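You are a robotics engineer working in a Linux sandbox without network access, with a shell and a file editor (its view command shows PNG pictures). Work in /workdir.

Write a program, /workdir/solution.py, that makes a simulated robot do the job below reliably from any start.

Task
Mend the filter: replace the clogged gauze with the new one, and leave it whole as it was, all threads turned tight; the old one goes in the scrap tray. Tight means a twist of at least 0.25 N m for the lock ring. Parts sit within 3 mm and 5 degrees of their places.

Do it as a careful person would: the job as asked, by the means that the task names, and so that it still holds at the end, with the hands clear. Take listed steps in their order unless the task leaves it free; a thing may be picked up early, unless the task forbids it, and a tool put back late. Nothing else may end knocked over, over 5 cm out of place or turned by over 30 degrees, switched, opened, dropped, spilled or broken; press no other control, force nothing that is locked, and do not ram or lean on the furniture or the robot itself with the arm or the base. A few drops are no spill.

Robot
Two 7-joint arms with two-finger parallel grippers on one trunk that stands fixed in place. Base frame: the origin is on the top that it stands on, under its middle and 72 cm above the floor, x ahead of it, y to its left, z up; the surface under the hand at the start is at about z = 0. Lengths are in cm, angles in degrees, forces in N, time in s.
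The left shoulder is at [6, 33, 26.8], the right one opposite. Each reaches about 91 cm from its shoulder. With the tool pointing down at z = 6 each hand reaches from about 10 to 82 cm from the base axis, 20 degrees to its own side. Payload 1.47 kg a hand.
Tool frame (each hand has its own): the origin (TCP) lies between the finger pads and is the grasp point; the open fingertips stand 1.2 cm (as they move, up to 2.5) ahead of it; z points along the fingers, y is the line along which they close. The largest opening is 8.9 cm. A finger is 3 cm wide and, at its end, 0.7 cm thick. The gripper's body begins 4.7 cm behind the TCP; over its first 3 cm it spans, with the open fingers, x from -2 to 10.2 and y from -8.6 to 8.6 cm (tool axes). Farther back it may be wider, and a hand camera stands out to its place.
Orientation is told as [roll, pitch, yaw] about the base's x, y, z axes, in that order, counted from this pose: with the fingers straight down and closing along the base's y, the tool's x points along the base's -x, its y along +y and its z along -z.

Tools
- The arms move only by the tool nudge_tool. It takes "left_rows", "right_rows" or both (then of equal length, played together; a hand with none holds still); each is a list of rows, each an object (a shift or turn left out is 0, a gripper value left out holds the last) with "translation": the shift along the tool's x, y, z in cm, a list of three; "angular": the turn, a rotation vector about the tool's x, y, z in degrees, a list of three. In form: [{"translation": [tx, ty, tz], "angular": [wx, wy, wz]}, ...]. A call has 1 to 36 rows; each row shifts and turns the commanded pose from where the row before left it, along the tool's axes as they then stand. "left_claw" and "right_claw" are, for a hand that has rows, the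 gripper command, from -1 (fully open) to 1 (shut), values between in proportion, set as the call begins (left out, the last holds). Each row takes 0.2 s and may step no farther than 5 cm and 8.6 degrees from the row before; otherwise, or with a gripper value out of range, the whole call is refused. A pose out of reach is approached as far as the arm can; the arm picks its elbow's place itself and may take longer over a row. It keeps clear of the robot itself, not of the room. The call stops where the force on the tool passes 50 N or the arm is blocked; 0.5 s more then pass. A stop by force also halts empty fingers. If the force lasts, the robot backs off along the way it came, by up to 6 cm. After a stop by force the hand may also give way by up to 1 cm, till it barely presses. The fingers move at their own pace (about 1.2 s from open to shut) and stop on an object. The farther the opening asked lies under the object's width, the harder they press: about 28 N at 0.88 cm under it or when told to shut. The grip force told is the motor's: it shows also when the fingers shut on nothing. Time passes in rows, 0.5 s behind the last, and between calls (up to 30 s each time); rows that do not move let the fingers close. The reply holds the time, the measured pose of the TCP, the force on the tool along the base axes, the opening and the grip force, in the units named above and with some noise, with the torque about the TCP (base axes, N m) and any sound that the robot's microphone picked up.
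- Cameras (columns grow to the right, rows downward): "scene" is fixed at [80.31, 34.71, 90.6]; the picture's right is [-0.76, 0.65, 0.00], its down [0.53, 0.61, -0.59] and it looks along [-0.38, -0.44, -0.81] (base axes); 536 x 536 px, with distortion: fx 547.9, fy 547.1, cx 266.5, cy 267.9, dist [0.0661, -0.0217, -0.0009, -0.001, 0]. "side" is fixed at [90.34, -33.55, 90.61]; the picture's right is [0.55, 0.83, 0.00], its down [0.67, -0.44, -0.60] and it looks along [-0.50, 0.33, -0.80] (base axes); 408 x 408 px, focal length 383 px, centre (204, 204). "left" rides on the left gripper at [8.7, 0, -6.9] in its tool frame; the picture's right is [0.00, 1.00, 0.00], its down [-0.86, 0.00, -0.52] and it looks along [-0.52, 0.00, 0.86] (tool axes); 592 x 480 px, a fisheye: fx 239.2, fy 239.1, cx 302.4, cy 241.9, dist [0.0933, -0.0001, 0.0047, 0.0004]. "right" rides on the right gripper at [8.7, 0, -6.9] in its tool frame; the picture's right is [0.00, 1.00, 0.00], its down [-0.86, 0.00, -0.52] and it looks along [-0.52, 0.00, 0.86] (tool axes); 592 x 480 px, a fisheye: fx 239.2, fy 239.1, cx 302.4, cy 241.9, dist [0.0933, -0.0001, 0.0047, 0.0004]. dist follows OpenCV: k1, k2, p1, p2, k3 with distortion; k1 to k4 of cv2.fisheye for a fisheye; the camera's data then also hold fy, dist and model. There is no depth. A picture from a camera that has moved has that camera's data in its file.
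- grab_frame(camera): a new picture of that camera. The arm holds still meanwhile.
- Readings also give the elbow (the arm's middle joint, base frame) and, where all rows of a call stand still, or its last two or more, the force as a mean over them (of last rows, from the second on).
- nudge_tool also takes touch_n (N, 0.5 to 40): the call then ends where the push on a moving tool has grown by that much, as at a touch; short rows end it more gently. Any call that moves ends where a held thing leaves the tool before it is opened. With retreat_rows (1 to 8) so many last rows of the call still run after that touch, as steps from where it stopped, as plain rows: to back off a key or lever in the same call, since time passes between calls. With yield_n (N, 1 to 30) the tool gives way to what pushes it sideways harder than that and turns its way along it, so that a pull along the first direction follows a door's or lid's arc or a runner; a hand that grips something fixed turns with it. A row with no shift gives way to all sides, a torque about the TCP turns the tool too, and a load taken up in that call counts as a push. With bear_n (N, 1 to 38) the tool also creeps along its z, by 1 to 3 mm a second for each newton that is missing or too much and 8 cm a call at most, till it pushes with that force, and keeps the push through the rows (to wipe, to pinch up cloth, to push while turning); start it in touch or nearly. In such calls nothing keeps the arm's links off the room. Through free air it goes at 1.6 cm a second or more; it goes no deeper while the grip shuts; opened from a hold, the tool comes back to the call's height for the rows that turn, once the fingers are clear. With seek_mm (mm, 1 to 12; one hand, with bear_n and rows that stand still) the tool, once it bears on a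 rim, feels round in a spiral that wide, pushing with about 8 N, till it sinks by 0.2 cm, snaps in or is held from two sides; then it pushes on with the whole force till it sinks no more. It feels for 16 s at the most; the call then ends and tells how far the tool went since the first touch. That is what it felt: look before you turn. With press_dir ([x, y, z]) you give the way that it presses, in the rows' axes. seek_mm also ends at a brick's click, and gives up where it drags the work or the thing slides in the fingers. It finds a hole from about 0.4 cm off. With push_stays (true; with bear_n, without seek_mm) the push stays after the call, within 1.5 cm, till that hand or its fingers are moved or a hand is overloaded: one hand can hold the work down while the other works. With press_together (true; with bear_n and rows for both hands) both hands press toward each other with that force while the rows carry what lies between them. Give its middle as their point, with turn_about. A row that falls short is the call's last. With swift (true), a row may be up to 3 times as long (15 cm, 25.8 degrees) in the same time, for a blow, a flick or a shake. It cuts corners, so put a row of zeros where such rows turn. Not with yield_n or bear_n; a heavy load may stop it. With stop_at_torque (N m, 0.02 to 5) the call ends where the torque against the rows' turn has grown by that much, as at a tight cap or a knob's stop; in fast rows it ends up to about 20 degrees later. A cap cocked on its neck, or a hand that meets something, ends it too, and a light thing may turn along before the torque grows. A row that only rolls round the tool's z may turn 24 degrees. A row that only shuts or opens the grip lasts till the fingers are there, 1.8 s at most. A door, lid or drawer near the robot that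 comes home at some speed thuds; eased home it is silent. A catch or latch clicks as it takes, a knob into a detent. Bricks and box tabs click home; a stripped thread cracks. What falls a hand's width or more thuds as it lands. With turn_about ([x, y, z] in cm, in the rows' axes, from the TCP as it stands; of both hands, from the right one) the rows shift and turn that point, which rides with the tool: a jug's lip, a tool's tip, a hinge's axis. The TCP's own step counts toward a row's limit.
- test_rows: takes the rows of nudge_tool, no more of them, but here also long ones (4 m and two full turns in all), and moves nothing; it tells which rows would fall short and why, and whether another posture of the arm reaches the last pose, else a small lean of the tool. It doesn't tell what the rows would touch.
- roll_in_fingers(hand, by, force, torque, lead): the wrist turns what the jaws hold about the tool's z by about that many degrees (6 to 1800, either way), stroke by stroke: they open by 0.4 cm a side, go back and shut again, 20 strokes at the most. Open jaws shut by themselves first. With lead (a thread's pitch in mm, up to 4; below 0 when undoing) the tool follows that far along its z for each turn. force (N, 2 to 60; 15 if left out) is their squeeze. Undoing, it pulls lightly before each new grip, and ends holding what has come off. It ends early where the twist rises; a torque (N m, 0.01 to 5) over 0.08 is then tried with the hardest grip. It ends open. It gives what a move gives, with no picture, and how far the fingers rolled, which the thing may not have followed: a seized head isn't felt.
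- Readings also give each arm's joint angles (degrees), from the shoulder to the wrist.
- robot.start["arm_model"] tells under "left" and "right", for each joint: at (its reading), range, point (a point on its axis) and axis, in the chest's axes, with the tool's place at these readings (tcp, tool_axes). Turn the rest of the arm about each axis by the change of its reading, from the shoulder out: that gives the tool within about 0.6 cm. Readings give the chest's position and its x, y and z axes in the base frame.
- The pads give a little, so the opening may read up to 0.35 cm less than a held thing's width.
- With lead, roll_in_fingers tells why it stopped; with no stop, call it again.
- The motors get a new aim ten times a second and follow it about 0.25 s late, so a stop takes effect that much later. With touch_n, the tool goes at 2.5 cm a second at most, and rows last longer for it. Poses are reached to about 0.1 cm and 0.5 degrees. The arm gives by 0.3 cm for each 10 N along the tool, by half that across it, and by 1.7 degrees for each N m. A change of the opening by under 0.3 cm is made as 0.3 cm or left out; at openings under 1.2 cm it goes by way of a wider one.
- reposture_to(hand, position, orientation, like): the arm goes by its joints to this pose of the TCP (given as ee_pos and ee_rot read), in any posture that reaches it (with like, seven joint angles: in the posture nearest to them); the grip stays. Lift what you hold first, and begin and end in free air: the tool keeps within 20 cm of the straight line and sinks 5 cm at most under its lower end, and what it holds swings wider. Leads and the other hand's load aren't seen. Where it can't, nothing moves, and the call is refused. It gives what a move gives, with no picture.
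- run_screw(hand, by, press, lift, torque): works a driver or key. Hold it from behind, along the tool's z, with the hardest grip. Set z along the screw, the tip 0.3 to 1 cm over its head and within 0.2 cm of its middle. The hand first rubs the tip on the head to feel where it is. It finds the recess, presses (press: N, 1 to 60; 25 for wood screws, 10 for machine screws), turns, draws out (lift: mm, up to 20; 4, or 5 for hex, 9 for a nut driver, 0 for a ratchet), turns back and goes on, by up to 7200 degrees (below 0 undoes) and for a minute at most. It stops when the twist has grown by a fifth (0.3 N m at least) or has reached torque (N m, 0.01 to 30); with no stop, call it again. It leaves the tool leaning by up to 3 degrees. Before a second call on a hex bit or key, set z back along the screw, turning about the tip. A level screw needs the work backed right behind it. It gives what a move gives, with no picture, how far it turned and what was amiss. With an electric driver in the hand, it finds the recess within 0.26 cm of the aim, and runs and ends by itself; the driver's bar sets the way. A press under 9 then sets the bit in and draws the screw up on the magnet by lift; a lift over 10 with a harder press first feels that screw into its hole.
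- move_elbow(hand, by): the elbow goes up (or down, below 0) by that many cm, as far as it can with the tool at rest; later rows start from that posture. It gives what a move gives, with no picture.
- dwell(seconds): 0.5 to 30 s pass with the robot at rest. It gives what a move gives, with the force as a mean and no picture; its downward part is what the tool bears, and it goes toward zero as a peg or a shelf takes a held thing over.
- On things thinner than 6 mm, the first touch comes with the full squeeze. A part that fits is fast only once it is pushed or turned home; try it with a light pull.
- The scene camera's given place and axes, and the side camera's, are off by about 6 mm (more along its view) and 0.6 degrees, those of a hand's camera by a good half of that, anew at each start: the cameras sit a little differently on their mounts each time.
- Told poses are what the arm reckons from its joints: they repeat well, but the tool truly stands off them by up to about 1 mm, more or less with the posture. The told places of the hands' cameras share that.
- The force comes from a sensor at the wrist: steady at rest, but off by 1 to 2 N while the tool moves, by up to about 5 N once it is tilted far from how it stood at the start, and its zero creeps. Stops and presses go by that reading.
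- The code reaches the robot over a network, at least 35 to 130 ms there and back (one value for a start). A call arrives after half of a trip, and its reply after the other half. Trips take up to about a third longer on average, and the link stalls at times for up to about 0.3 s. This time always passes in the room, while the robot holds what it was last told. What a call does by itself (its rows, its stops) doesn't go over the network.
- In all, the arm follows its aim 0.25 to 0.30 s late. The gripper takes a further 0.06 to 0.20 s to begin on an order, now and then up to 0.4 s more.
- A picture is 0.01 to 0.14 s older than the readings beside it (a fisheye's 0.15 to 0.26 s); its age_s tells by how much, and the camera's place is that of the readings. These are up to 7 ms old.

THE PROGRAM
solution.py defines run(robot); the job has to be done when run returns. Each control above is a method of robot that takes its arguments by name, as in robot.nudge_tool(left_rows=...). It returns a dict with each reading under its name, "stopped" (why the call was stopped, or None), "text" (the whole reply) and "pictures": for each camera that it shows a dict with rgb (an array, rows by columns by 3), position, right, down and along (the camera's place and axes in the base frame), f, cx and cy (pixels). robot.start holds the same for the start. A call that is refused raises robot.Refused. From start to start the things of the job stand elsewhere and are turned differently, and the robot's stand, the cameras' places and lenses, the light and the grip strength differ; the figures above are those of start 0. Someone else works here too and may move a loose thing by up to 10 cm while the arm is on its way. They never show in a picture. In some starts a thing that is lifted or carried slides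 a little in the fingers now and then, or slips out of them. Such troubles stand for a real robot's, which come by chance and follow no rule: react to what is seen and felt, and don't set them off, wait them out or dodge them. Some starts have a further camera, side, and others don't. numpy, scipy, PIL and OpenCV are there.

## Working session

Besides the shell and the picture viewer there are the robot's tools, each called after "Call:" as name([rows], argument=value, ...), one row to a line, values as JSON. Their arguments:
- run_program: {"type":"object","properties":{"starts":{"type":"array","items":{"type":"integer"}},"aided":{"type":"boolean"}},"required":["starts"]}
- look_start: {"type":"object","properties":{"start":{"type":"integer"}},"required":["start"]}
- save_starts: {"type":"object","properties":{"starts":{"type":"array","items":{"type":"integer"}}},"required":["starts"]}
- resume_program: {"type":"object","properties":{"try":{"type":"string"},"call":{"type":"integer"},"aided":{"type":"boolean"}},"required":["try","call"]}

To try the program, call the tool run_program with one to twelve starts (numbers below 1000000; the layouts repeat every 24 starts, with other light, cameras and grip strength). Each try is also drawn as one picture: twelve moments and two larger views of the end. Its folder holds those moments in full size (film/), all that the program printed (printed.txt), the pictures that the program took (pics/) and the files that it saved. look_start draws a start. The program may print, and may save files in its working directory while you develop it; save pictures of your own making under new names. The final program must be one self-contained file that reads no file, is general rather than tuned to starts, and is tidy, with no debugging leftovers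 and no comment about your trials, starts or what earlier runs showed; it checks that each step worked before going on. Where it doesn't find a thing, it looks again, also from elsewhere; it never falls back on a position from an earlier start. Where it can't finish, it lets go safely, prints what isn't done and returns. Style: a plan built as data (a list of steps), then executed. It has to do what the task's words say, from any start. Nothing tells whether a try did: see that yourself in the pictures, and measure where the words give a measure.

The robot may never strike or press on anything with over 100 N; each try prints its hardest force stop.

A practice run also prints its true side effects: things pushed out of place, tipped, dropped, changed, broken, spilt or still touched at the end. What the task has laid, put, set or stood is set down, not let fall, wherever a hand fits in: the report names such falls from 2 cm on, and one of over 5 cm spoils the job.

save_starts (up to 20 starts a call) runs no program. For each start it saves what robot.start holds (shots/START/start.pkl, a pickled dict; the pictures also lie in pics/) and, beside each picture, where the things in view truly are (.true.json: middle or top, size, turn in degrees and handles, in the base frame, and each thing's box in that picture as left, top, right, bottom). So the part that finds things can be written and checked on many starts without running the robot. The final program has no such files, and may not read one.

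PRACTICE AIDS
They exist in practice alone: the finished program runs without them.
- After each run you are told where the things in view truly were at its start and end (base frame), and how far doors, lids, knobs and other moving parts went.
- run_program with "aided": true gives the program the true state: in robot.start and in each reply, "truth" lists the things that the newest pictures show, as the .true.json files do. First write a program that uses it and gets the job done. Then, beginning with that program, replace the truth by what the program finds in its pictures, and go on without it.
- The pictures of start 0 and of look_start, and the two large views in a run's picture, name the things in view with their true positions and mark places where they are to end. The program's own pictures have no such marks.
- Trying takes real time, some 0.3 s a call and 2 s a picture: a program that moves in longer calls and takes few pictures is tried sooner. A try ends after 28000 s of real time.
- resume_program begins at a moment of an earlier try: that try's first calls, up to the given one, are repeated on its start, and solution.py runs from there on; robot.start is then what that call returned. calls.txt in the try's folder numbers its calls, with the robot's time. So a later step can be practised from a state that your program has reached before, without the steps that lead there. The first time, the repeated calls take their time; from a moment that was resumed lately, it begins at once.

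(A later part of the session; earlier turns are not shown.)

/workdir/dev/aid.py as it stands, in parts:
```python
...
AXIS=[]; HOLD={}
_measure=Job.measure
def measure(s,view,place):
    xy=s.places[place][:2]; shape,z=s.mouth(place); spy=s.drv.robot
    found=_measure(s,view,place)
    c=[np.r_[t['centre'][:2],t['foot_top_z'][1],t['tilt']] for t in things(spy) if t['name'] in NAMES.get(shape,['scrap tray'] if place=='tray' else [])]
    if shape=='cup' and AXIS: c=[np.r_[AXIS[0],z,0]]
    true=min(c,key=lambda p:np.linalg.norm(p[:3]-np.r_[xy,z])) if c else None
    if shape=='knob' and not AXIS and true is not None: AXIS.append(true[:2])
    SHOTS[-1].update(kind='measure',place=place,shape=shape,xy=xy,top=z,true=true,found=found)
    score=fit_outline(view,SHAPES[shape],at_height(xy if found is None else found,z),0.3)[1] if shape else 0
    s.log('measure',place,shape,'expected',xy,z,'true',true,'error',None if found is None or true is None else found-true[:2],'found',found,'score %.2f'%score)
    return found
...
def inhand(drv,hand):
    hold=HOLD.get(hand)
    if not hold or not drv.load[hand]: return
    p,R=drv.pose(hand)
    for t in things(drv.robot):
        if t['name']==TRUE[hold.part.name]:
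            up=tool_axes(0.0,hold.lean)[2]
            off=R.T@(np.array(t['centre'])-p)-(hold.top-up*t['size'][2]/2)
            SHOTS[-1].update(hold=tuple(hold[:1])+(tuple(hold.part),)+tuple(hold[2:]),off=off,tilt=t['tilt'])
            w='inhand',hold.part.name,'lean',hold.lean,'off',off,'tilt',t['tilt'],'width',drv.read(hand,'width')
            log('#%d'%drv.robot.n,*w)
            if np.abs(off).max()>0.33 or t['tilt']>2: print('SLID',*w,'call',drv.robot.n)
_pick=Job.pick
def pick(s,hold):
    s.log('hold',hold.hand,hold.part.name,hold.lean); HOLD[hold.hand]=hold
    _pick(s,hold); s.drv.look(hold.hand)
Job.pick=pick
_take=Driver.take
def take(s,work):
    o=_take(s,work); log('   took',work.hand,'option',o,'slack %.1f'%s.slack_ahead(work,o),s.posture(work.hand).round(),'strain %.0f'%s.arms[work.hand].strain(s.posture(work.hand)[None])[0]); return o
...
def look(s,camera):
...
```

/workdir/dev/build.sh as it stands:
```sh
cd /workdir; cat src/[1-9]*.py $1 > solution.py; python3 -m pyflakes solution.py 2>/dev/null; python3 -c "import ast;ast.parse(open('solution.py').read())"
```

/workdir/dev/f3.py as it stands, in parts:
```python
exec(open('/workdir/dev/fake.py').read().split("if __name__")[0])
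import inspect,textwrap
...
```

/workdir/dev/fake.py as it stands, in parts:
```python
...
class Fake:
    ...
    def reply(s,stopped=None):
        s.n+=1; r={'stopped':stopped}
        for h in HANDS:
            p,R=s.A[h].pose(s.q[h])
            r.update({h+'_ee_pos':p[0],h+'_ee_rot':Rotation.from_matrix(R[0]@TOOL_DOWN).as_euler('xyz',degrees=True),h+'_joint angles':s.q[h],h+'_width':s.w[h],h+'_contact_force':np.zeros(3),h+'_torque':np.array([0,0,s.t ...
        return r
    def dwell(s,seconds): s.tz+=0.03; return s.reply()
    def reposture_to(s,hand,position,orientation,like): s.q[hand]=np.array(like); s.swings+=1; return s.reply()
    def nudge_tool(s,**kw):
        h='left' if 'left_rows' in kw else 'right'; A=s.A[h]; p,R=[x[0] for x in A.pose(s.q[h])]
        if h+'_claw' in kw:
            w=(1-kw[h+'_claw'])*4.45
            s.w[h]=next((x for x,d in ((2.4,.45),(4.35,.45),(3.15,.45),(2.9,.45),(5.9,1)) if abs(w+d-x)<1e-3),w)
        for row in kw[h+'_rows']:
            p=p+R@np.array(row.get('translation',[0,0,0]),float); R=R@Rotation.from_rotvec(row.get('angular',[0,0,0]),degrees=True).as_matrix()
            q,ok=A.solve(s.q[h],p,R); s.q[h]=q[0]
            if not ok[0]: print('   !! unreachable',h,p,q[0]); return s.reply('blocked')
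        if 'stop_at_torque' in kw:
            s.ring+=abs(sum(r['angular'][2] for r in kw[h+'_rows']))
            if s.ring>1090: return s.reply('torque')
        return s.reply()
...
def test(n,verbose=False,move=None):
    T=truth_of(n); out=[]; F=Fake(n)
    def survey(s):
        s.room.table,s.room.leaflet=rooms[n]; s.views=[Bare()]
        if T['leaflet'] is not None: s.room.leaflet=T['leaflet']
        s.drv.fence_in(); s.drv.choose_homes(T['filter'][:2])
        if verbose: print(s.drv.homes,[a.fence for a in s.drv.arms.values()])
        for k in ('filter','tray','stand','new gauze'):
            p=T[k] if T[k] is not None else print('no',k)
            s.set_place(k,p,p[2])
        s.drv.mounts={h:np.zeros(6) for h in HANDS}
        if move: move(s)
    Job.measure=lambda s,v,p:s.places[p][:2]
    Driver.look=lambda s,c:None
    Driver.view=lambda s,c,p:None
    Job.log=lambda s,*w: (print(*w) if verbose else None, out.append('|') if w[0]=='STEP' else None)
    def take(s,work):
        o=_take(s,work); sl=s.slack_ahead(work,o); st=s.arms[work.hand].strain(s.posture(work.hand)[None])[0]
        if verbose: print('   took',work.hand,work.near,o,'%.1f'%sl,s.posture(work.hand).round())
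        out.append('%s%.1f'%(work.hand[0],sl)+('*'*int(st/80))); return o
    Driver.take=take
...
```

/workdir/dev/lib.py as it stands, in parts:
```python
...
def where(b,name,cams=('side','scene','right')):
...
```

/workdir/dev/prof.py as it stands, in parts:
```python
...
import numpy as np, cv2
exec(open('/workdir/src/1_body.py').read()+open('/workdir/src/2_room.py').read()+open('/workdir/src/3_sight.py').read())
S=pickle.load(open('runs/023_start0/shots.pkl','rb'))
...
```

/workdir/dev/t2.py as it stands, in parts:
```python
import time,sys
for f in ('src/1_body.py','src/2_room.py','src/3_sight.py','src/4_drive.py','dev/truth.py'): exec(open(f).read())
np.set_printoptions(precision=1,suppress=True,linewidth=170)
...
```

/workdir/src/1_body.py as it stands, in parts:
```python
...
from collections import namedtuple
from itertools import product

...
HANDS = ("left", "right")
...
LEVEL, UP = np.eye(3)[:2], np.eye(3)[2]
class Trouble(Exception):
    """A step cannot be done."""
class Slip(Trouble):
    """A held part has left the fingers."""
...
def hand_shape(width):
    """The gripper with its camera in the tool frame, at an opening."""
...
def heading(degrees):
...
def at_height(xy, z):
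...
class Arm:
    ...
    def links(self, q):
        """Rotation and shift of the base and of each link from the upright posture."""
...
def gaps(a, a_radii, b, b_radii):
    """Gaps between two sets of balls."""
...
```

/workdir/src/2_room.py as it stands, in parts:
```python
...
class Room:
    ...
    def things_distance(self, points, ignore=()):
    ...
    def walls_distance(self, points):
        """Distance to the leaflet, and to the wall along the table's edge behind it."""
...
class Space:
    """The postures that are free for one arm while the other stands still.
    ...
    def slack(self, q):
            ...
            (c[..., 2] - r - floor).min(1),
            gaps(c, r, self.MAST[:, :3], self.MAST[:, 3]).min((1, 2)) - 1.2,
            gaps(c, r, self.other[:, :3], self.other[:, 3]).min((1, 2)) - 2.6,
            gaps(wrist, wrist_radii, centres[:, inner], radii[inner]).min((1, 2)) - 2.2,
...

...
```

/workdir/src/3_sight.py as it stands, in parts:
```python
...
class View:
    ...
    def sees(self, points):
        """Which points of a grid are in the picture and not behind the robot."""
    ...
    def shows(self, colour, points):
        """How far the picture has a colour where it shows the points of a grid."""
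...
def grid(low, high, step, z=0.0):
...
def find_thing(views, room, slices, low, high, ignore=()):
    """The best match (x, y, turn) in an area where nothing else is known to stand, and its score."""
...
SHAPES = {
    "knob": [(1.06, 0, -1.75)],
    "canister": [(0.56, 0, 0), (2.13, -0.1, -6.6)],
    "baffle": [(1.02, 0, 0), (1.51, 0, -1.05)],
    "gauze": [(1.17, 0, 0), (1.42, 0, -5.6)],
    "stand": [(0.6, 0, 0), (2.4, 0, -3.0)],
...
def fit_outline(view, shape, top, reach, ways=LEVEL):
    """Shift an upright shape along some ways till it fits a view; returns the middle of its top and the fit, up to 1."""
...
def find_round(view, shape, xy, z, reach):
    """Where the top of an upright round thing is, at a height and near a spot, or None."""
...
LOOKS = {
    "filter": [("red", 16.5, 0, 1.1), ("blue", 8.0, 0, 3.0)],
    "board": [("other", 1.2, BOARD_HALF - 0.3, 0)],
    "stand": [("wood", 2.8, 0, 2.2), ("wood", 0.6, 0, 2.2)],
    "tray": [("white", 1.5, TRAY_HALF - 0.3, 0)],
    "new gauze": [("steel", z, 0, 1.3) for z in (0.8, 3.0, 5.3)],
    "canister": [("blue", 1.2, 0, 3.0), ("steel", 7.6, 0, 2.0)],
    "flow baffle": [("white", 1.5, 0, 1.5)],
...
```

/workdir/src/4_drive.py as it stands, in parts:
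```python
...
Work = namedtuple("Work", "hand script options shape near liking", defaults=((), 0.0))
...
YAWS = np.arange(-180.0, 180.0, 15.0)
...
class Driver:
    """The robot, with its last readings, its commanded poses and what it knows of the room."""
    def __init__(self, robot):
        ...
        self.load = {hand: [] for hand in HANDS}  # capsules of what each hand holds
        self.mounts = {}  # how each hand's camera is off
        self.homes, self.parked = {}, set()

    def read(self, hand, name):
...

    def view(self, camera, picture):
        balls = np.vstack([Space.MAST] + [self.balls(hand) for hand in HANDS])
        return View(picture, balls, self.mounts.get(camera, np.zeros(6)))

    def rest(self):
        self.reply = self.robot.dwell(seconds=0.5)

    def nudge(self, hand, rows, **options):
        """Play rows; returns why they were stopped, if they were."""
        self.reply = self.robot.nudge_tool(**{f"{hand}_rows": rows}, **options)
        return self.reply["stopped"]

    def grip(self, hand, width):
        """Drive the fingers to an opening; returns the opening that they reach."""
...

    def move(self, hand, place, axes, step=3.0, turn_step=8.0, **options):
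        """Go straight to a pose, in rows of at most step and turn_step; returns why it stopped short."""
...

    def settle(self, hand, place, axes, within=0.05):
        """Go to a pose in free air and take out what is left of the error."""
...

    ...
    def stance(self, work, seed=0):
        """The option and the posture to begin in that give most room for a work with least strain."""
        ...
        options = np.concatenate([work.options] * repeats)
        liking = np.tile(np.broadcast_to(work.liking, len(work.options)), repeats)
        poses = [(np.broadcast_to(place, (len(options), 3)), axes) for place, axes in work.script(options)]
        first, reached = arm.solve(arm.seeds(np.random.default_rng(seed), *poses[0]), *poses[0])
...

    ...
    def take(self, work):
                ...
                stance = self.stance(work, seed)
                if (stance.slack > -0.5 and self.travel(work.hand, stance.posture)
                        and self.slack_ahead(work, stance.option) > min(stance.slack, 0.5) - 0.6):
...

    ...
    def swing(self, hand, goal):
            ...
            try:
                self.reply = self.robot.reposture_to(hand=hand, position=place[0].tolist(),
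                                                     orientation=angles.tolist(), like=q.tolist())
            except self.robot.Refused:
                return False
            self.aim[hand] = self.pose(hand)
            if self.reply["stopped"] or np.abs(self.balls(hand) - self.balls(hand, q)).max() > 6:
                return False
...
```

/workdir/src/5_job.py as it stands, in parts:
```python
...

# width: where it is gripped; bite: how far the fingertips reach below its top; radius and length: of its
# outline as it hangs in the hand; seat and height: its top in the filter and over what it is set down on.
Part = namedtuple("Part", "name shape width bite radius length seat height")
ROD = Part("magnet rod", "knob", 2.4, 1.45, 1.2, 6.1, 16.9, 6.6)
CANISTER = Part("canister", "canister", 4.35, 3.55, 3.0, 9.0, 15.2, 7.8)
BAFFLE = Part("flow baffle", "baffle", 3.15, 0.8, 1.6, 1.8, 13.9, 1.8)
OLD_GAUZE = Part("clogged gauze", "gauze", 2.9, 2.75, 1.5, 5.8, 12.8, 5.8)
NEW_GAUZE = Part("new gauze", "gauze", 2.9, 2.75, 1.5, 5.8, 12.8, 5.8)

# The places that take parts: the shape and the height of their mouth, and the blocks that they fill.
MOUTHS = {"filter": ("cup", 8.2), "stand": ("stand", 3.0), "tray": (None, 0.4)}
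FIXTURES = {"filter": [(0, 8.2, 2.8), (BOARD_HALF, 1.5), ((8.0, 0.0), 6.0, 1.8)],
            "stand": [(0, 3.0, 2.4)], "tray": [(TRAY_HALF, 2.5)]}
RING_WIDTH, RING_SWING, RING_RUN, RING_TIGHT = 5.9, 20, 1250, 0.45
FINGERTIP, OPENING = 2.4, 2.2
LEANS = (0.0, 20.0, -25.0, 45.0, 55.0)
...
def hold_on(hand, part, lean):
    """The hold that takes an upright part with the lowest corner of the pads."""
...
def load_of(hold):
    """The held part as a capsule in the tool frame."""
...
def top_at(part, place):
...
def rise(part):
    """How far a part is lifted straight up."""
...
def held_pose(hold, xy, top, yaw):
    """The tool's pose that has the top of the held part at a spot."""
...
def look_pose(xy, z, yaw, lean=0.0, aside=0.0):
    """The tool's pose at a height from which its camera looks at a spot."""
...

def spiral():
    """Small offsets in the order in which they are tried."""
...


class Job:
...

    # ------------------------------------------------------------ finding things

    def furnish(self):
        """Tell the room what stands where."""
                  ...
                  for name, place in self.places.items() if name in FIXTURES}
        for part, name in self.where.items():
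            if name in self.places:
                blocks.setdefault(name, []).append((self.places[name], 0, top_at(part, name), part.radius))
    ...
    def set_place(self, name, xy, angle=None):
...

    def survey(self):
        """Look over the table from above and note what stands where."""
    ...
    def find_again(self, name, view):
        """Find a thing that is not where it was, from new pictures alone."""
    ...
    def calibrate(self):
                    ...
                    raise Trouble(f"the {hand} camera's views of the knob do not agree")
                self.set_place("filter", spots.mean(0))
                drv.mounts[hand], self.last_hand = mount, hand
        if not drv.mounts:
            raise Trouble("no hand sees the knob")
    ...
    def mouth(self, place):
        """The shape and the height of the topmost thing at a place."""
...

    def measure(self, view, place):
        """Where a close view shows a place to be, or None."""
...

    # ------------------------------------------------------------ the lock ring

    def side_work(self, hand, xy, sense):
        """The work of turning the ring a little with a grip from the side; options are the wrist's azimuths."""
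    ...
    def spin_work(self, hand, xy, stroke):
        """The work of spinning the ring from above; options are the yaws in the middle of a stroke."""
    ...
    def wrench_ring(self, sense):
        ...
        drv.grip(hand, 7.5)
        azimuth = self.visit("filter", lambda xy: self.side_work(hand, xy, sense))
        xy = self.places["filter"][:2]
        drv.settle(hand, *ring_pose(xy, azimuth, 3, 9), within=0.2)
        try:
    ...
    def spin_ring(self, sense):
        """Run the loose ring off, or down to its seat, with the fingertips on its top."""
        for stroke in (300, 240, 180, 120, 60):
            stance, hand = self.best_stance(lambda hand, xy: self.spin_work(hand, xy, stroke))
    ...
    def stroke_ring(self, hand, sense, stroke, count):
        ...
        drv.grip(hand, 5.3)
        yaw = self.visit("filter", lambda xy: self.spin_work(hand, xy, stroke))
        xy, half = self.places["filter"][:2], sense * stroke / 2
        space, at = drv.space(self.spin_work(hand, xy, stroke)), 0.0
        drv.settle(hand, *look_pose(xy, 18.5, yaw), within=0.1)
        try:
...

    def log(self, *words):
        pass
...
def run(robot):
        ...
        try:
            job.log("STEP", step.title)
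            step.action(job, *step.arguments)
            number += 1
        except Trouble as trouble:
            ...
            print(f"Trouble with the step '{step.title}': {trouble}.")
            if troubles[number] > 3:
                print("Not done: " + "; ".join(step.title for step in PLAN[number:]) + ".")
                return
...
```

```bash
cd /workdir && cp -r src /tmp/src_before && python3 - <<'EOF'
import re
def sub(path, old, new):
    s=open(path).read(); assert s.count(old)==1,(path,old,s.count(old)); open(path,'w').write(s.replace(old,new))
sub('src/2_room.py','''            gaps(c, r, self.MAST[:, :3], self.MAST[:, 3]).min((1, 2)) - 1.2,
''','''            (gaps(c, r, self.MAST[:, :3], self.MAST[:, 3]).min(2) - np.where(links[moving] > 6, 0.6, 1.2)).min(1),
''')
p='src/4_drive.py'
sub(p,'''        self.mounts = {}  # how each hand's camera is off
        self.homes, self.parked = {}, set()
''','''        self.eyes, self.mounts = {}, {}  # each hand camera's told place in the tool frame, and how it is off
        self.homes, self.parked = {}, set()
        self.varied = False  # after a trouble, chance has a say among stances that are nearly as good
''')
sub(p,'''    def view(self, camera, picture):
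        balls =''','''    def view(self, camera, picture):
        if camera in HANDS:
            place, axes = self.pose(camera)
            eye = self.eyes.setdefault(camera, (picture["position"] - place) @ axes)
            picture = {**picture, "position": place + axes @ eye}
        balls =''')
sub(p,'''    def rest(self):
        self.reply = self.robot.dwell(seconds=0.5)

    def nudge(self, hand, rows, **options):
        """Play rows; returns why they were stopped, if they were."""
        self.reply = self.robot.nudge_tool(**{f"{hand}_rows": rows}, **options)
        return self.reply["stopped"]
''','''    def hear(self, reply):
        """Take the readings of a reply; returns why the call was stopped, if it was."""
        self.reply = reply
        for hand in HANDS:
            if self.load[hand] and self.read(hand, "finger_force") < 4:
                self.load[hand], self.aim[hand] = [], self.pose(hand)
                raise Slip(f"the part has slipped from the {hand} hand")
        return reply["stopped"]

    def rest(self):
        self.hear(self.robot.dwell(seconds=0.5))

    def nudge(self, hand, rows, **options):
        return self.hear(self.robot.nudge_tool(**{f"{hand}_rows": rows}, **options))
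''')
s=open(p).read()
a=s.index('    def move(self, hand, place'); b=s.index('    def settle(self')
s=s[:a]+'''    def release(self, hand, width):
        self.load[hand] = []
        self.grip(hand, width)

    def glide(self, hand, poses, **options):
        """Go through poses, one in each row; returns why it stopped short."""
        rows = [{"translation": ((b - a) @ axes).tolist(),
                 "angular": Rotation.from_matrix(axes.T @ then).as_rotvec(degrees=True).tolist()}
                for (a, axes), (b, then) in zip([self.aim[hand]] + poses, poses)]
        self.aim[hand] = poses[-1]
        for first in range(0, len(rows), 36):
            stopped = self.nudge(hand, rows[first:first + 36], **options)
            if stopped:
                self.aim[hand] = self.pose(hand)
                return stopped
        return None

    def move(self, hand, place, axes, step=3.0, turn_step=8.0, **options):
        """Go straight to a pose, in rows of at most step and turn_step; returns why it stopped short."""
        start, now = self.aim[hand]
        twist = Rotation.from_matrix(now.T @ axes).as_rotvec(degrees=True)
        count = int(max(np.linalg.norm(place - start) / step, np.linalg.norm(twist) / turn_step)) + 1
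        poses = [(start + share * (place - start), now @ Rotation.from_rotvec(share * twist, degrees=True).as_matrix())
                 for share in np.linspace(0, 1, count + 1)[1:]]
        return self.glide(hand, poses, **options)

'''+s[b:]
open(p,'w').write(s)
sub(p,'''        liking = np.tile(np.broadcast_to(work.liking, len(work.options)), repeats)
''','''        liking = np.tile(work.liking + self.varied * self.rng.random(len(work.options)), repeats)
''')
sub(p,'stance.slack > -0.5 and','stance.slack > -0.7 and')
sub(p,'''                self.reply = self.robot.reposture_to(hand=hand, position=place[0].tolist(),
                                                     orientation=angles.tolist(), like=q.tolist())
''','''                stopped = self.hear(self.robot.reposture_to(hand=hand, position=place[0].tolist(),
                                                            orientation=angles.tolist(), like=q.tolist()))
''')
sub(p,'if self.reply["stopped"] or np.abs(self.balls(hand)','if stopped or np.abs(self.balls(hand)')
sub('src/3_sight.py','''    "canister": [("blue", 1.2''','''    "clogged gauze": [("other", z, 0, 1.3) for z in (0.8, 3.0, 5.3)],
    "canister": [("blue", 1.2''')

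p='src/5_job.py'
s=open(p).read()
a=s.index('# width: where it is gripped'); b=s.index('FIXTURES = ')
s=s[:a]+'''# width: where it is gripped; bite: how far the fingertips reach below its top; radius and length: of its
# outline as it hangs in the hand; seat and height: its top in the filter and over what it is set down on;
# play: how far over its seat it may be felt to bear and yet be in.
Part = namedtuple("Part", "name shape width bite radius length seat height play")
ROD = Part("magnet rod", "knob", 2.4, 1.45, 1.2, 6.1, 16.9, 6.6, 1.3)
CANISTER = Part("canister", "canister", 4.35, 3.55, 3.0, 9.0, 15.2, 7.8, 1.9)
BAFFLE = Part("flow baffle", "baffle", 3.15, 1.4, 1.6, 1.8, 13.9, 1.8, 0.35)
OLD_GAUZE = Part("clogged gauze", "gauze", 2.9, 2.75, 1.5, 5.8, 12.8, 5.8, 0.7)
NEW_GAUZE = OLD_GAUZE._replace(name="new gauze")

# The places that take parts: the shape and the height of their mouth, and the blocks that they fill.
MOUTHS = {"filter": (None, 8.2), "stand": ("stand", 3.0), "tray": (None, 0.4)}
'''+s[b:]
a=s.index('def spiral():'); b=s.index('    # ------------------------------------------------------------ finding things')
s=s[:a]+'''def part_poses(hold, xy, top, yaw):
    """The tool's pose for a held part as a function of its lift, offset and twist from a place."""
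    return lambda lift, offset=0.0, twist=0.0: held_pose(hold, xy + offset, top + lift, yaw + twist)


def glance_pose(hold, xy, top, yaw):
    """The tool's pose from which its camera sees a place past the held part."""
    return look_pose(xy, top + 9, yaw, hold.lean, 1.5 * hold.part.radius)


def spiral():
    """Small offsets and twists in the order in which they are tried."""
    rings = [radius * heading(np.arange(count) * 360 / count)
             for radius, count in ((0.0, 1), (0.13, 6), (0.26, 10), (0.4, 14))]
    return zip(np.vstack(rings), cycle((0.0, 7.0, -7.0)))


class Job:
    def __init__(self, robot):
        self.drv = Driver(robot)
        self.room = self.drv.room
        self.views = [self.drv.view(camera, picture) for camera, picture in robot.start["pictures"].items()]
        self.fixed_cameras = [camera for camera in robot.start["pictures"] if camera not in HANDS]
        self.places = {}  # the filter, the stand, the tray and each part's spot on the table: x, y, turn
        self.axis = {}  # the filter's axis as each hand finds it
        self.strays = []  # spots of the table where something unknown stands
        # The place of each part; None while it is held or lost.
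        self.where = {**dict.fromkeys((OLD_GAUZE, BAFFLE, CANISTER, ROD), "filter"), NEW_GAUZE: NEW_GAUZE.name}
        self.hold = self.origin = self.last_hand = None  # the last hold, and where it took its part from

'''+s[b:]
open(p,'w').write(s)
sub('src/1_body.py','from itertools import product','from itertools import cycle, product')
sub(p,'''        for part, name in self.where.items():
            if name in self.places:''','''        blocks["strays"] = [(place, 0, 8.0, 3.0) for place in self.strays]
        for part, name in self.where.items():
            if name in self.places:''')
sub(p,'''    def survey(self):''','''    def set_part(self, part, place):
        self.where[part] = place
        self.furnish()

    def survey(self):''')
sub(p,'''                self.set_place("filter", spots.mean(0))
                drv.mounts[hand], self.last_hand = mount, hand
''','''                drv.mounts[hand], self.axis[hand], self.last_hand = mount, spots.mean(0), hand
                self.set_place("filter", self.axis[hand])
''')
s=open(p).read()
a=s.index('    def measure(self, view, place):'); b=s.index('    # ------------------------------------------------------------ the lock ring')
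s=s[:a]+'''    def measure(self, hand, view, place):
        """Where a hand's close view shows the topmost thing at a place to be, or None."""
        xy, (shape, z) = self.places[place][:2], self.mouth(place)
        if place == "tray":
            score, found = find_thing([view], self.room, LOOKS[place], xy - 16, xy + 16, ignore=(place,))
            if score < 0.28:
                return None
            xy = found[:2]
        if shape:
            return find_round(view, shape, xy, z, 1.2 if place == "filter" else 3.0)
        if place in FIXTURES:
            return self.axis[hand] if place == "filter" else xy
        points = grid(xy - 3, xy + 3, 0.5)
        return xy if (view.shows("other", points) * view.sees(points)).mean() < 0.2 else None

    def visit(self, place, work_at):
        """Bring a hand to where a work at a place begins; returns the option chosen and the measured spot."""
        for _ in range(4):
            work, expected = work_at(self.places[place][:2]), self.places[place][:2]
            option = self.drv.take(work)
            view = self.drv.look(work.hand)
            found = self.measure(work.hand, view, place)
            if found is not None:
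                if place != "filter":
                    self.set_place(place, found)
                if np.linalg.norm(found - expected) < 1.5:
                    return option, found
            elif place not in self.room.blocks:
                self.strays.append(self.places[place])
                self.furnish()
                raise Trouble("the spot on the table is taken")
            elif place != "filter":
                self.find_again(place, view)
            self.drv.varied = True
        raise Trouble(f"the {place} is not seen as it should be")

    def find_lost(self, part, goal):
        """Find a part that has left the fingers: at its goal, where it came from, or standing on the table."""
        drv, hand = self.drv, self.hold.hand
        place, axes = drv.pose(hand)
        drv.move(hand, place + np.clip(26 - place[2], 0, 9) * UP, axes, step=1.0)
        drv.grip(hand, part.width + OPENING)
        self.places.setdefault(part.name, place)
        for name in dict.fromkeys((goal, self.origin, part.name)):
            self.set_part(part, name)
            with suppress(Trouble):
                if name in LOOKS:
                    return self.visit(name, lambda xy: self.part_work(self.hold, name, xy))
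        self.set_part(part, None)
        raise Trouble(f"the {part.name} is not found")

    # ------------------------------------------------------------ moving parts

    def part_work(self, hold, place, xy, options=YAWS, liking=0.0):
        """The work of taking or leaving a part at a place; options are yaws, or spots with yaws."""
        part, top = hold.part, top_at(hold.part, place)

        def script(o):
            spot, yaw = (xy, o) if o.ndim == 1 else (o[:, :2], o[:, 2])
            return ([held_pose(hold, spot, top + share * rise(part), yaw) for share in (0, 0.5, 1)]
                    + [glance_pose(hold, spot, top, yaw)])

        return Work(hold.hand, script, options, hand_shape(part.width + OPENING) + load_of(hold), (place,), liking)

    def choose_hold(self, part, places):
        """The hold that has most room at some places, and that room."""
        choices = []
        for lean in LEANS:
            for hand in self.drv.mounts:
                hold = hold_on(hand, part, lean)
                stances = [self.drv.stance(self.part_work(hold, p, self.places[p][:2])) for p in places]
                worth = min(s.score for s in stances) + 0.4 * (hand == self.last_hand) - abs(lean) / 70
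                choices.append((worth, min(s.slack for s in stances), hold))
            _, slack, hold = max(choices, key=lambda choice: choice[0])
            if slack > 1.0:
                break
        return hold, slack

    def free_spot(self, hold):
        """A bare spot on the table for a part, near the filter and out of the way of the other work."""
        room, drv = self.room, self.drv
        points = grid(room.table[0] + 7, room.table[1] - 6, 3.0)
        bare = np.max([v.shows("table", points) * v.sees(points) for v in self.views], axis=0) > 0.5
        feet = np.vstack([Space.MAST[:4]] + [arm.link_balls[0] for arm in drv.arms.values()])
        apart = np.minimum.reduce([room.things_distance(points), room.walls_distance(points),
                                   gaps(points, np.zeros(points.shape[1]), feet[:, :3], feet[:, 3]).min(2)])
        spots, apart = points[bare & (apart > 6)][:, :2], apart[bare & (apart > 6)]
        if not len(spots):
            raise Trouble("the table has no bare spot")
        liking = (np.minimum(apart, 10) - 0.4 * np.linalg.norm(spots - self.places["filter"][:2], axis=1)) / 5
        best = np.argsort(-liking)[:24]
        options = np.array([(*spots[i], yaw) for i in best for yaw in YAWS[::4]])
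        work = self.part_work(hold, hold.part.name, None, options, np.repeat(liking[best], len(YAWS[::4])))
        return drv.stance(work).option[:2]

    def holding(self):
        return any(self.drv.load.values())

    def carry(self, part, goal):
        """Take a part from where it is to the filter, the stand, the tray or the table."""
        goal, ends = (part.name, []) if goal == "table" else (goal, [goal])
        if not self.holding():
            if self.where[part] is None:
                self.find_lost(part, goal)
            if self.where[part] == goal:
                return
            hold, slack = self.choose_hold(part, [self.where[part]] + ends)
            if slack < 0 and ends and part != ROD:  # no one hold does for both places
                self.pick(self.choose_hold(part, [self.where[part]])[0])
                self.put(part.name)
                hold, _ = self.choose_hold(part, [part.name, goal])
            self.pick(hold)
        try:
            self.put(goal)
        except Trouble:
            self.put_back()
            raise

    def put_back(self):
        """Set a part down that is still held, so that it can be taken anew."""
        if self.holding():
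            self.put(self.origin if self.hold.part == ROD else self.hold.part.name)

    def pick(self, hold):
        """Take a part, and see that the one under it has stayed."""
        drv, hand, part, place = self.drv, hold.hand, hold.part, self.where[hold.part]
        self.hold, self.origin, self.last_hand = hold, place, hand
        drv.grip(hand, part.width + OPENING)
        yaw, xy = self.visit(place, lambda xy: self.part_work(hold, place, xy))
        pose = part_poses(hold, xy, top_at(part, place), yaw)
        self.grasp(place, pose)
        shape, z = self.mouth(place)
        if place == "filter" and part in (CANISTER, BAFFLE):
            drv.move(hand, *glance_pose(hold, xy, part.seat, yaw))
            fit = fit_outline(drv.look(hand), shape, at_height(self.axis[hand], z), 0.48)[1]
            self.log("beneath", shape, round(fit, 2))
            if fit < 0.24:
                self.set_down(place, pose)
                raise Trouble(f"the {shape} does not stay when the {part.name} is lifted")

    def grasp(self, place, pose):
        """Go down on a part with open fingers, grip it and lift it."""
        drv, hand, part = self.drv, self.hold.hand, self.hold.part
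        drv.move(hand, *pose(rise(part)))
        try:
            drv.settle(hand, *pose(part.bite + 0.8), within=0.15)
            if drv.move(hand, *pose(0), step=0.5, touch_n=3):
                raise Trouble(f"the fingers meet something at the {part.name}")
            drv.settle(hand, *pose(0))
            if abs(drv.grip(hand, part.width - 0.45) - part.width) > 0.25:
                raise Trouble(f"the {part.name} is not in the fingers")
            drv.load[hand] = load_of(self.hold)
            if part == BAFFLE and place == "filter":
                self.wiggle(pose)
            if (drv.move(hand, *pose(1.3), step=0.1, touch_n=5)
                    or drv.move(hand, *pose(rise(part)), step=0.5, touch_n=5)):
                drv.move(hand, *pose(0), step=0.15, touch_n=3)
                raise Trouble(f"the {part.name} does not come free")
        except Trouble as trouble:
            self.set_part(part, None if isinstance(trouble, Slip) else place)
            drv.release(hand, part.width + OPENING)
            drv.move(hand, *pose(rise(part)), step=0.6)
            raise
        self.set_part(part, None)

    def wiggle(self, pose):
        """Ease the baffle off the gauze, which may cling to it, in small circles with a twist."""
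        drv, hand, shares = self.drv, self.hold.hand, np.linspace(0, 1, 25)[1:]
        for lift, radius, twists in ((0.25, 0.3, (0, 14)), (0.95, 0.4, (14, 0))):
            drv.move(hand, *pose(lift, 0.0, twists[0]), step=0.1, touch_n=5)
            drv.glide(hand, [pose(lift, radius * min(8 * s, 1, 8 - 8 * s) * heading(720 * s), np.interp(s, (0, 1), twists))
                             for s in shares])

    def put(self, place):
        """Leave the held part at a place, and see that it stands there."""
        drv, hold = self.drv, self.hold
        hand, part, top = hold.hand, hold.part, top_at(hold.part, place)
        if place == part.name:
            self.set_place(place, self.free_spot(hold), 0.0)
        yaw, xy = self.visit(place, lambda xy: self.part_work(hold, place, xy))
        self.set_down(place, part_poses(hold, xy, top, yaw))
        drv.move(hand, *glance_pose(hold, xy, top, yaw))
        if self.measure(hand, drv.look(hand), place) is None:
            self.set_part(part, None)
            self.find_lost(part, place)
            if self.where[part] != place:
                raise Trouble(f"the {part.name} is not where it was put")

    def set_down(self, place, pose):
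        """Lower the held part to its seat, let go of it and lift the hand."""
        drv, hand, part = self.drv, self.hold.hand, self.hold.part
        drv.move(hand, *pose(rise(part)))
        drv.move(hand, *pose(self.mouth(place)[1] + part.length - top_at(part, place) + 0.9), step=0.5, touch_n=3)
        play = part.play if place in ("filter", "stand") else 1.9
        aside = self.feel_in(pose, play, self.lift_from(pose) + 0.35 * bool(drv.reply["stopped"]))
        if aside is None:
            drv.move(hand, *pose(rise(part)), step=0.3)
            raise Trouble(f"the {part.name} does not go in")
        drv.release(hand, part.width + OPENING)
        self.set_part(part, place)
        drv.move(hand, *pose(max(self.lift_from(pose), 0) + part.bite + 0.8, *aside), step=0.6)
        if place == "filter" and part in (BAFFLE, ROD):
            high = self.press_home(pose)
            if high > 0.3:
                self.grasp(place, lambda lift, *aside: pose(lift + high, *aside))
                raise Trouble(f"the {part.name} does not sit on its seat")
        drv.move(hand, *pose(rise(part)))

    def lift_from(self, pose):
        return self.drv.pose(self.hold.hand)[0][2] - pose(0)[0][2]

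    def feel_in(self, pose, play, lift, centre=0.0, size=1.0):
        """Lower the held part from a lift till it bears within its play; returns the offset and twist, or None.

        Where it bears higher, it is tried a little aside; once it is partly in, by less."""
        drv, hand = self.drv, self.hold.hand
        for offset, twist in spiral():
            aside = centre + size * offset, twist * (self.hold.lean == 0)
            drv.settle(hand, *pose(lift, *aside), within=0.05 if size == 1 else 0.3)
            if not any(drv.move(hand, *pose(low, *aside), step=step, touch_n=2)
                       for low, step in ((max(lift - 1.3, -0.7), 0.08), (-0.8, 0.15))):
                return None
            short = self.lift_from(pose)
            self.log("put", self.hold.part.name, aside[0].round(2), aside[1], "short", round(short, 2))
            if short < play:
                return aside
            drv.move(hand, *pose(short + 0.35, *aside), step=0.1)
            if short < lift - 1.3:
                return self.feel_in(pose, play, short + 0.35, aside[0], 0.7 * size)
            lift = short + 0.35
        return None

    def press_home(self, pose):
        """Press lightly on the top of a part with the fingertips; returns how far it stands over its seat."""
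        drv, hand, part = self.drv, self.hold.hand, self.hold.part
        drv.grip(hand, part.width - 1.6)
        drv.move(hand, *pose(part.bite - 0.6), step=0.1, touch_n=3)
        high = self.lift_from(pose) - part.bite
        self.log("press", part.name, round(high, 2), drv.read(hand, "contact_force"))
        drv.move(hand, *pose(part.bite + high + 1.0), step=0.5)
        drv.grip(hand, part.width + OPENING)
        return high

'''+s[b:]
open(p,'w').write(s)
sub('src/1_body.py','from itertools import','from contextlib import suppress\nfrom itertools import')
sub(p,'''        azimuth = self.visit("filter", lambda xy: self.side_work(hand, xy, sense))
        xy = self.places["filter"][:2]
''','''        azimuth, xy = self.visit("filter", lambda xy: self.side_work(hand, xy, sense))
''')
sub(p,'''        yaw = self.visit("filter", lambda xy: self.spin_work(hand, xy, stroke))
        xy, half = self.places["filter"][:2], sense * stroke / 2
        space, at = drv.space(self.spin_work(hand, xy, stroke)), 0.0
''','''        yaw, xy = self.visit("filter", lambda xy: self.spin_work(hand, xy, stroke))
        space, half, at = drv.space(self.spin_work(hand, xy, stroke)), sense * stroke / 2, 0.0
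''')
sub(p,'''        for stroke in (300, 240, 180, 120, 60):''','''        if self.where[CANISTER] != "filter":
            return
        for stroke in (300, 240, 180, 120, 60):''')
sub(p,'''    def log(self, *words):''','''    def give_up(self):
        """Set down what is held, and take the hands away."""
        for action in (self.put_back, self.put_back, self.stand_clear):
            with suppress(Trouble):
                action()

    def log(self, *words):''')
sub(p,'''            job.log("STEP", step.title)
''','''            job.log("STEP", step.title)
            job.drv.varied = troubles[number] > 0
''')
sub(p,'''            if troubles[number] > 3:
''','''            if troubles[number] > 4:
                job.give_up()
''')
EOF
sh dev/build.sh; python3 - <<'EOF'
import re
p='/workdir/dev/aid.py'
s=open(p).read()
s=s.replace("def measure(s,view,place):","def measure(s,hand,view,place):").replace("found=_measure(s,view,place)","found=_measure(s,hand,view,place)")
s=s.replace("if shape=='cup' and AXIS:","if shape is None and place=='filter' and AXIS:")
s=s.replace("fit_outline(view,SHAPES[shape],","fit_outline(view,shape,")
s=s.replace("'width',drv.read(hand,'width')","'width',drv.read(hand,'width'),'force',drv.read(hand,'finger_force')")
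s=s.replace("    _pick(s,hold); s.drv.look(hold.hand)\n","    _pick(s,hold)\n")
open(p,'w').write(s)
p='/workdir/dev/fake.py'
s=open(p).read()
s=s.replace("Job.measure=lambda s,v,p:s.places[p][:2]","Job.measure=lambda s,h,v,p:s.places[p][:2]\n    Job.press_home=lambda s,p:0.0\n    globals()['fit_outline']=lambda *a:(None,1.0)")
s=s.replace("h+'_contact_force':np.zeros(3)","h+'_finger_force':20.0,h+'_contact_force':np.zeros(3)")
s=s.replace("        s.drv.mounts={h:np.zeros(6) for h in HANDS}\n","        s.drv.mounts={h:np.zeros(6) for h in HANDS}; s.axis={h:T['filter'][:2] for h in HANDS}\n")
s=s.replace("        if 'stop_at_torque' in kw:","        if kw.get('touch_n')==2: return s.reply('touch')\n        if 'stop_at_torque' in kw:")
s=s.replace("    Job.pick=pick\n","    Job.pick=pick\n    Job.feel_in=lambda s,pose,*a:(s.drv.move(s.hold.hand,*pose(0)),(np.zeros(2),0.0))[1]\n")
open(p,'w').write(s)
EOF
cd /workdir && time python3 dev/fake.py 0 15 3 17
```

```text
The filter is mended.
0 | | | r4.2 r2.6* | r3.2 | r4.4 | r4.5 r4.1 | r4.6 r2.5 | r4.9 r7.3 | r2.0 r3.1 | r4.0 r2.7 | r3.4 r4.4 | r4.4 | r2.8 | r2.6* r4.1 | swings 37 13s
The filter is mended.
15 | | | r2.5 r3.5 | r3.0 | l2.7 | l3.0 l6.2 | l2.5 l5.0 | L20 r4.2 r2.8 | r0.1 r0.9* | l5.0 l2.5 | l5.6 l2.5 | l2.7 | l3.5* | l2.5* l3.1 | swings 77 19s
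The filter is mended.
3 | | | L-25 r10.7 r1.6 | r4.0 | l3.2 | l2.6 l3.9 | l4.5 l3.2 | l4.6 l2.4* | l3.6 l4.5 | l3.2 l4.5 | l3.9 l2.6 | l3.2 | l8.6 | L-25 r1.6 r10.7 | swings 58 15s
The filter is mended.
17 | | | L55 l4.9 l0.8** | l3.5* | r2.7 | r3.1 r3.8 | r3.1 r3.8 | l1.4* l3.2 | L20 l2.0 l4.2 | r3.8 r3.1 | r3.8 r3.1 | r2.7 | r3.4* | L55 l0.8** l4.9 | swings 79 20s
real	1m7.876s
user	1m6.833s
sys	0m1.008s
```

```bash
cd /workdir && python3 - <<'EOF'
def sub(path, old, new):
    s=open(path).read(); assert s.count(old)==1,(path,old,s.count(old)); open(path,'w').write(s.replace(old,new))
p='src/5_job.py'
sub(p,'self.places.setdefault(part.name, place)','self.places.setdefault(part.name, place * (1, 1, 0))')
sub(p,'1.2 if place == "filter" else 3.0','0.72 if place == "filter" else 3.0')
EOF
sh dev/build.sh dev/aid.py
```

```text
(no output)
```

Call:
run_program(starts=[49,54], aided=true)

```text
start 49: the program ran to its end; ended at 546 s after 329 calls; force stops 0; side effects: none; picture: runs/040_start49/film.png
truly, at the start (base frame, cm): gauze middle [1.8, 22.9, 2.9], turned 109.0 degrees; filter canister middle [9.0, -15.0, 11.3], turned -90.0 degrees; magnet rod middle [9.0, -15.0, 13.9], turned -90.0 degrees; lock ring middle [9.0, -15.0, 7.3], turned -90.0 degrees; scrap top [15.5, -47.1, 0.4], turned -90.0 degrees; leaflet middle [35.1, -24.2, 13.3], turned -83.0 degrees; magnet stand middle [13.0, 9.0, 1.5], turned -90.0 degrees; scrap tray middle [15.5, -47.1, 1.3], turned -90.0 degrees
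truly, at the end (base frame, cm): gauze middle [1.8, 22.9, 2.9], turned 109.0 degrees; flow baffle middle [26.0, 7.9, 0.9], turned -90.0 degrees; filter canister middle [-4.1, -19.1, 3.9], turned 172.0 degrees; magnet rod middle [13.0, 9.1, 3.6], turned -120.0 degrees; lock ring middle [-4.0, -19.1, 1.2], turned 2.0 degrees; clogged gauze middle [15.0, -46.8, 3.3], turned 154.0 degrees; scrap top [15.5, -47.1, 0.4], turned -90.0 degrees; scrap tray middle [15.5, -47.1, 1.3], turned -90.0 degrees
Trouble with the step 'fit the new gauze': the right arm has no room to work.
Trouble with the step 'fit the new gauze': the right arm has no room to work.
Trouble with the step 'fit the new gauze': the left arm has no room to work.
Trouble with the step 'fit the new gauze': the right arm has no room to work.
Trouble with the step 'fit the new gauze': the right arm has no room to work.
Not done: fit the new gauze; fit the flow baffle; fit the canister and ring; run the lock ring on; tighten the lock ring; fit the magnet rod; take the hands away.
calls 329 t 546 cpu 36

start 54: the program ran to its end; ended at 816 s after 488 calls; force stops 0; side effects: none; picture: runs/040_start54/film.png
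truly, at the start (base frame, cm): gauze middle [33.1, -25.9, 2.9], turned -55.0 degrees; filter canister middle [41.0, -15.0, 11.3], turned 90.0 degrees; magnet rod middle [41.0, -15.0, 13.9], turned 90.0 degrees; lock ring middle [41.0, -15.0, 7.3], turned 90.0 degrees; scrap top [38.6, 12.6, 0.4], turned 112.0 degrees; leaflet middle [18.6, 4.2, 13.3], turned 92.0 degrees; magnet stand middle [37.0, -39.0, 1.5], turned 90.0 degrees; scrap tray middle [38.6, 12.6, 1.3], turned 112.0 degrees
truly, at the end (base frame, cm): gauze middle [41.1, -15.0, 9.9], turned -54.0 degrees; flow baffle middle [41.1, -15.1, 13.0], turned -60.0 degrees; filter canister middle [41.1, -15.0, 11.3], turned 46.0 degrees; magnet rod middle [41.1, -15.0, 13.9], turned -61.0 degrees; lock ring middle [41.0, -15.0, 7.3], turned 44.0 degrees; clogged gauze middle [38.0, 13.0, 3.3], turned 90.0 degrees; scrap top [38.6, 12.6, 0.4], turned 112.0 degrees
The filter is mended.
calls 488 t 816 cpu 27
```

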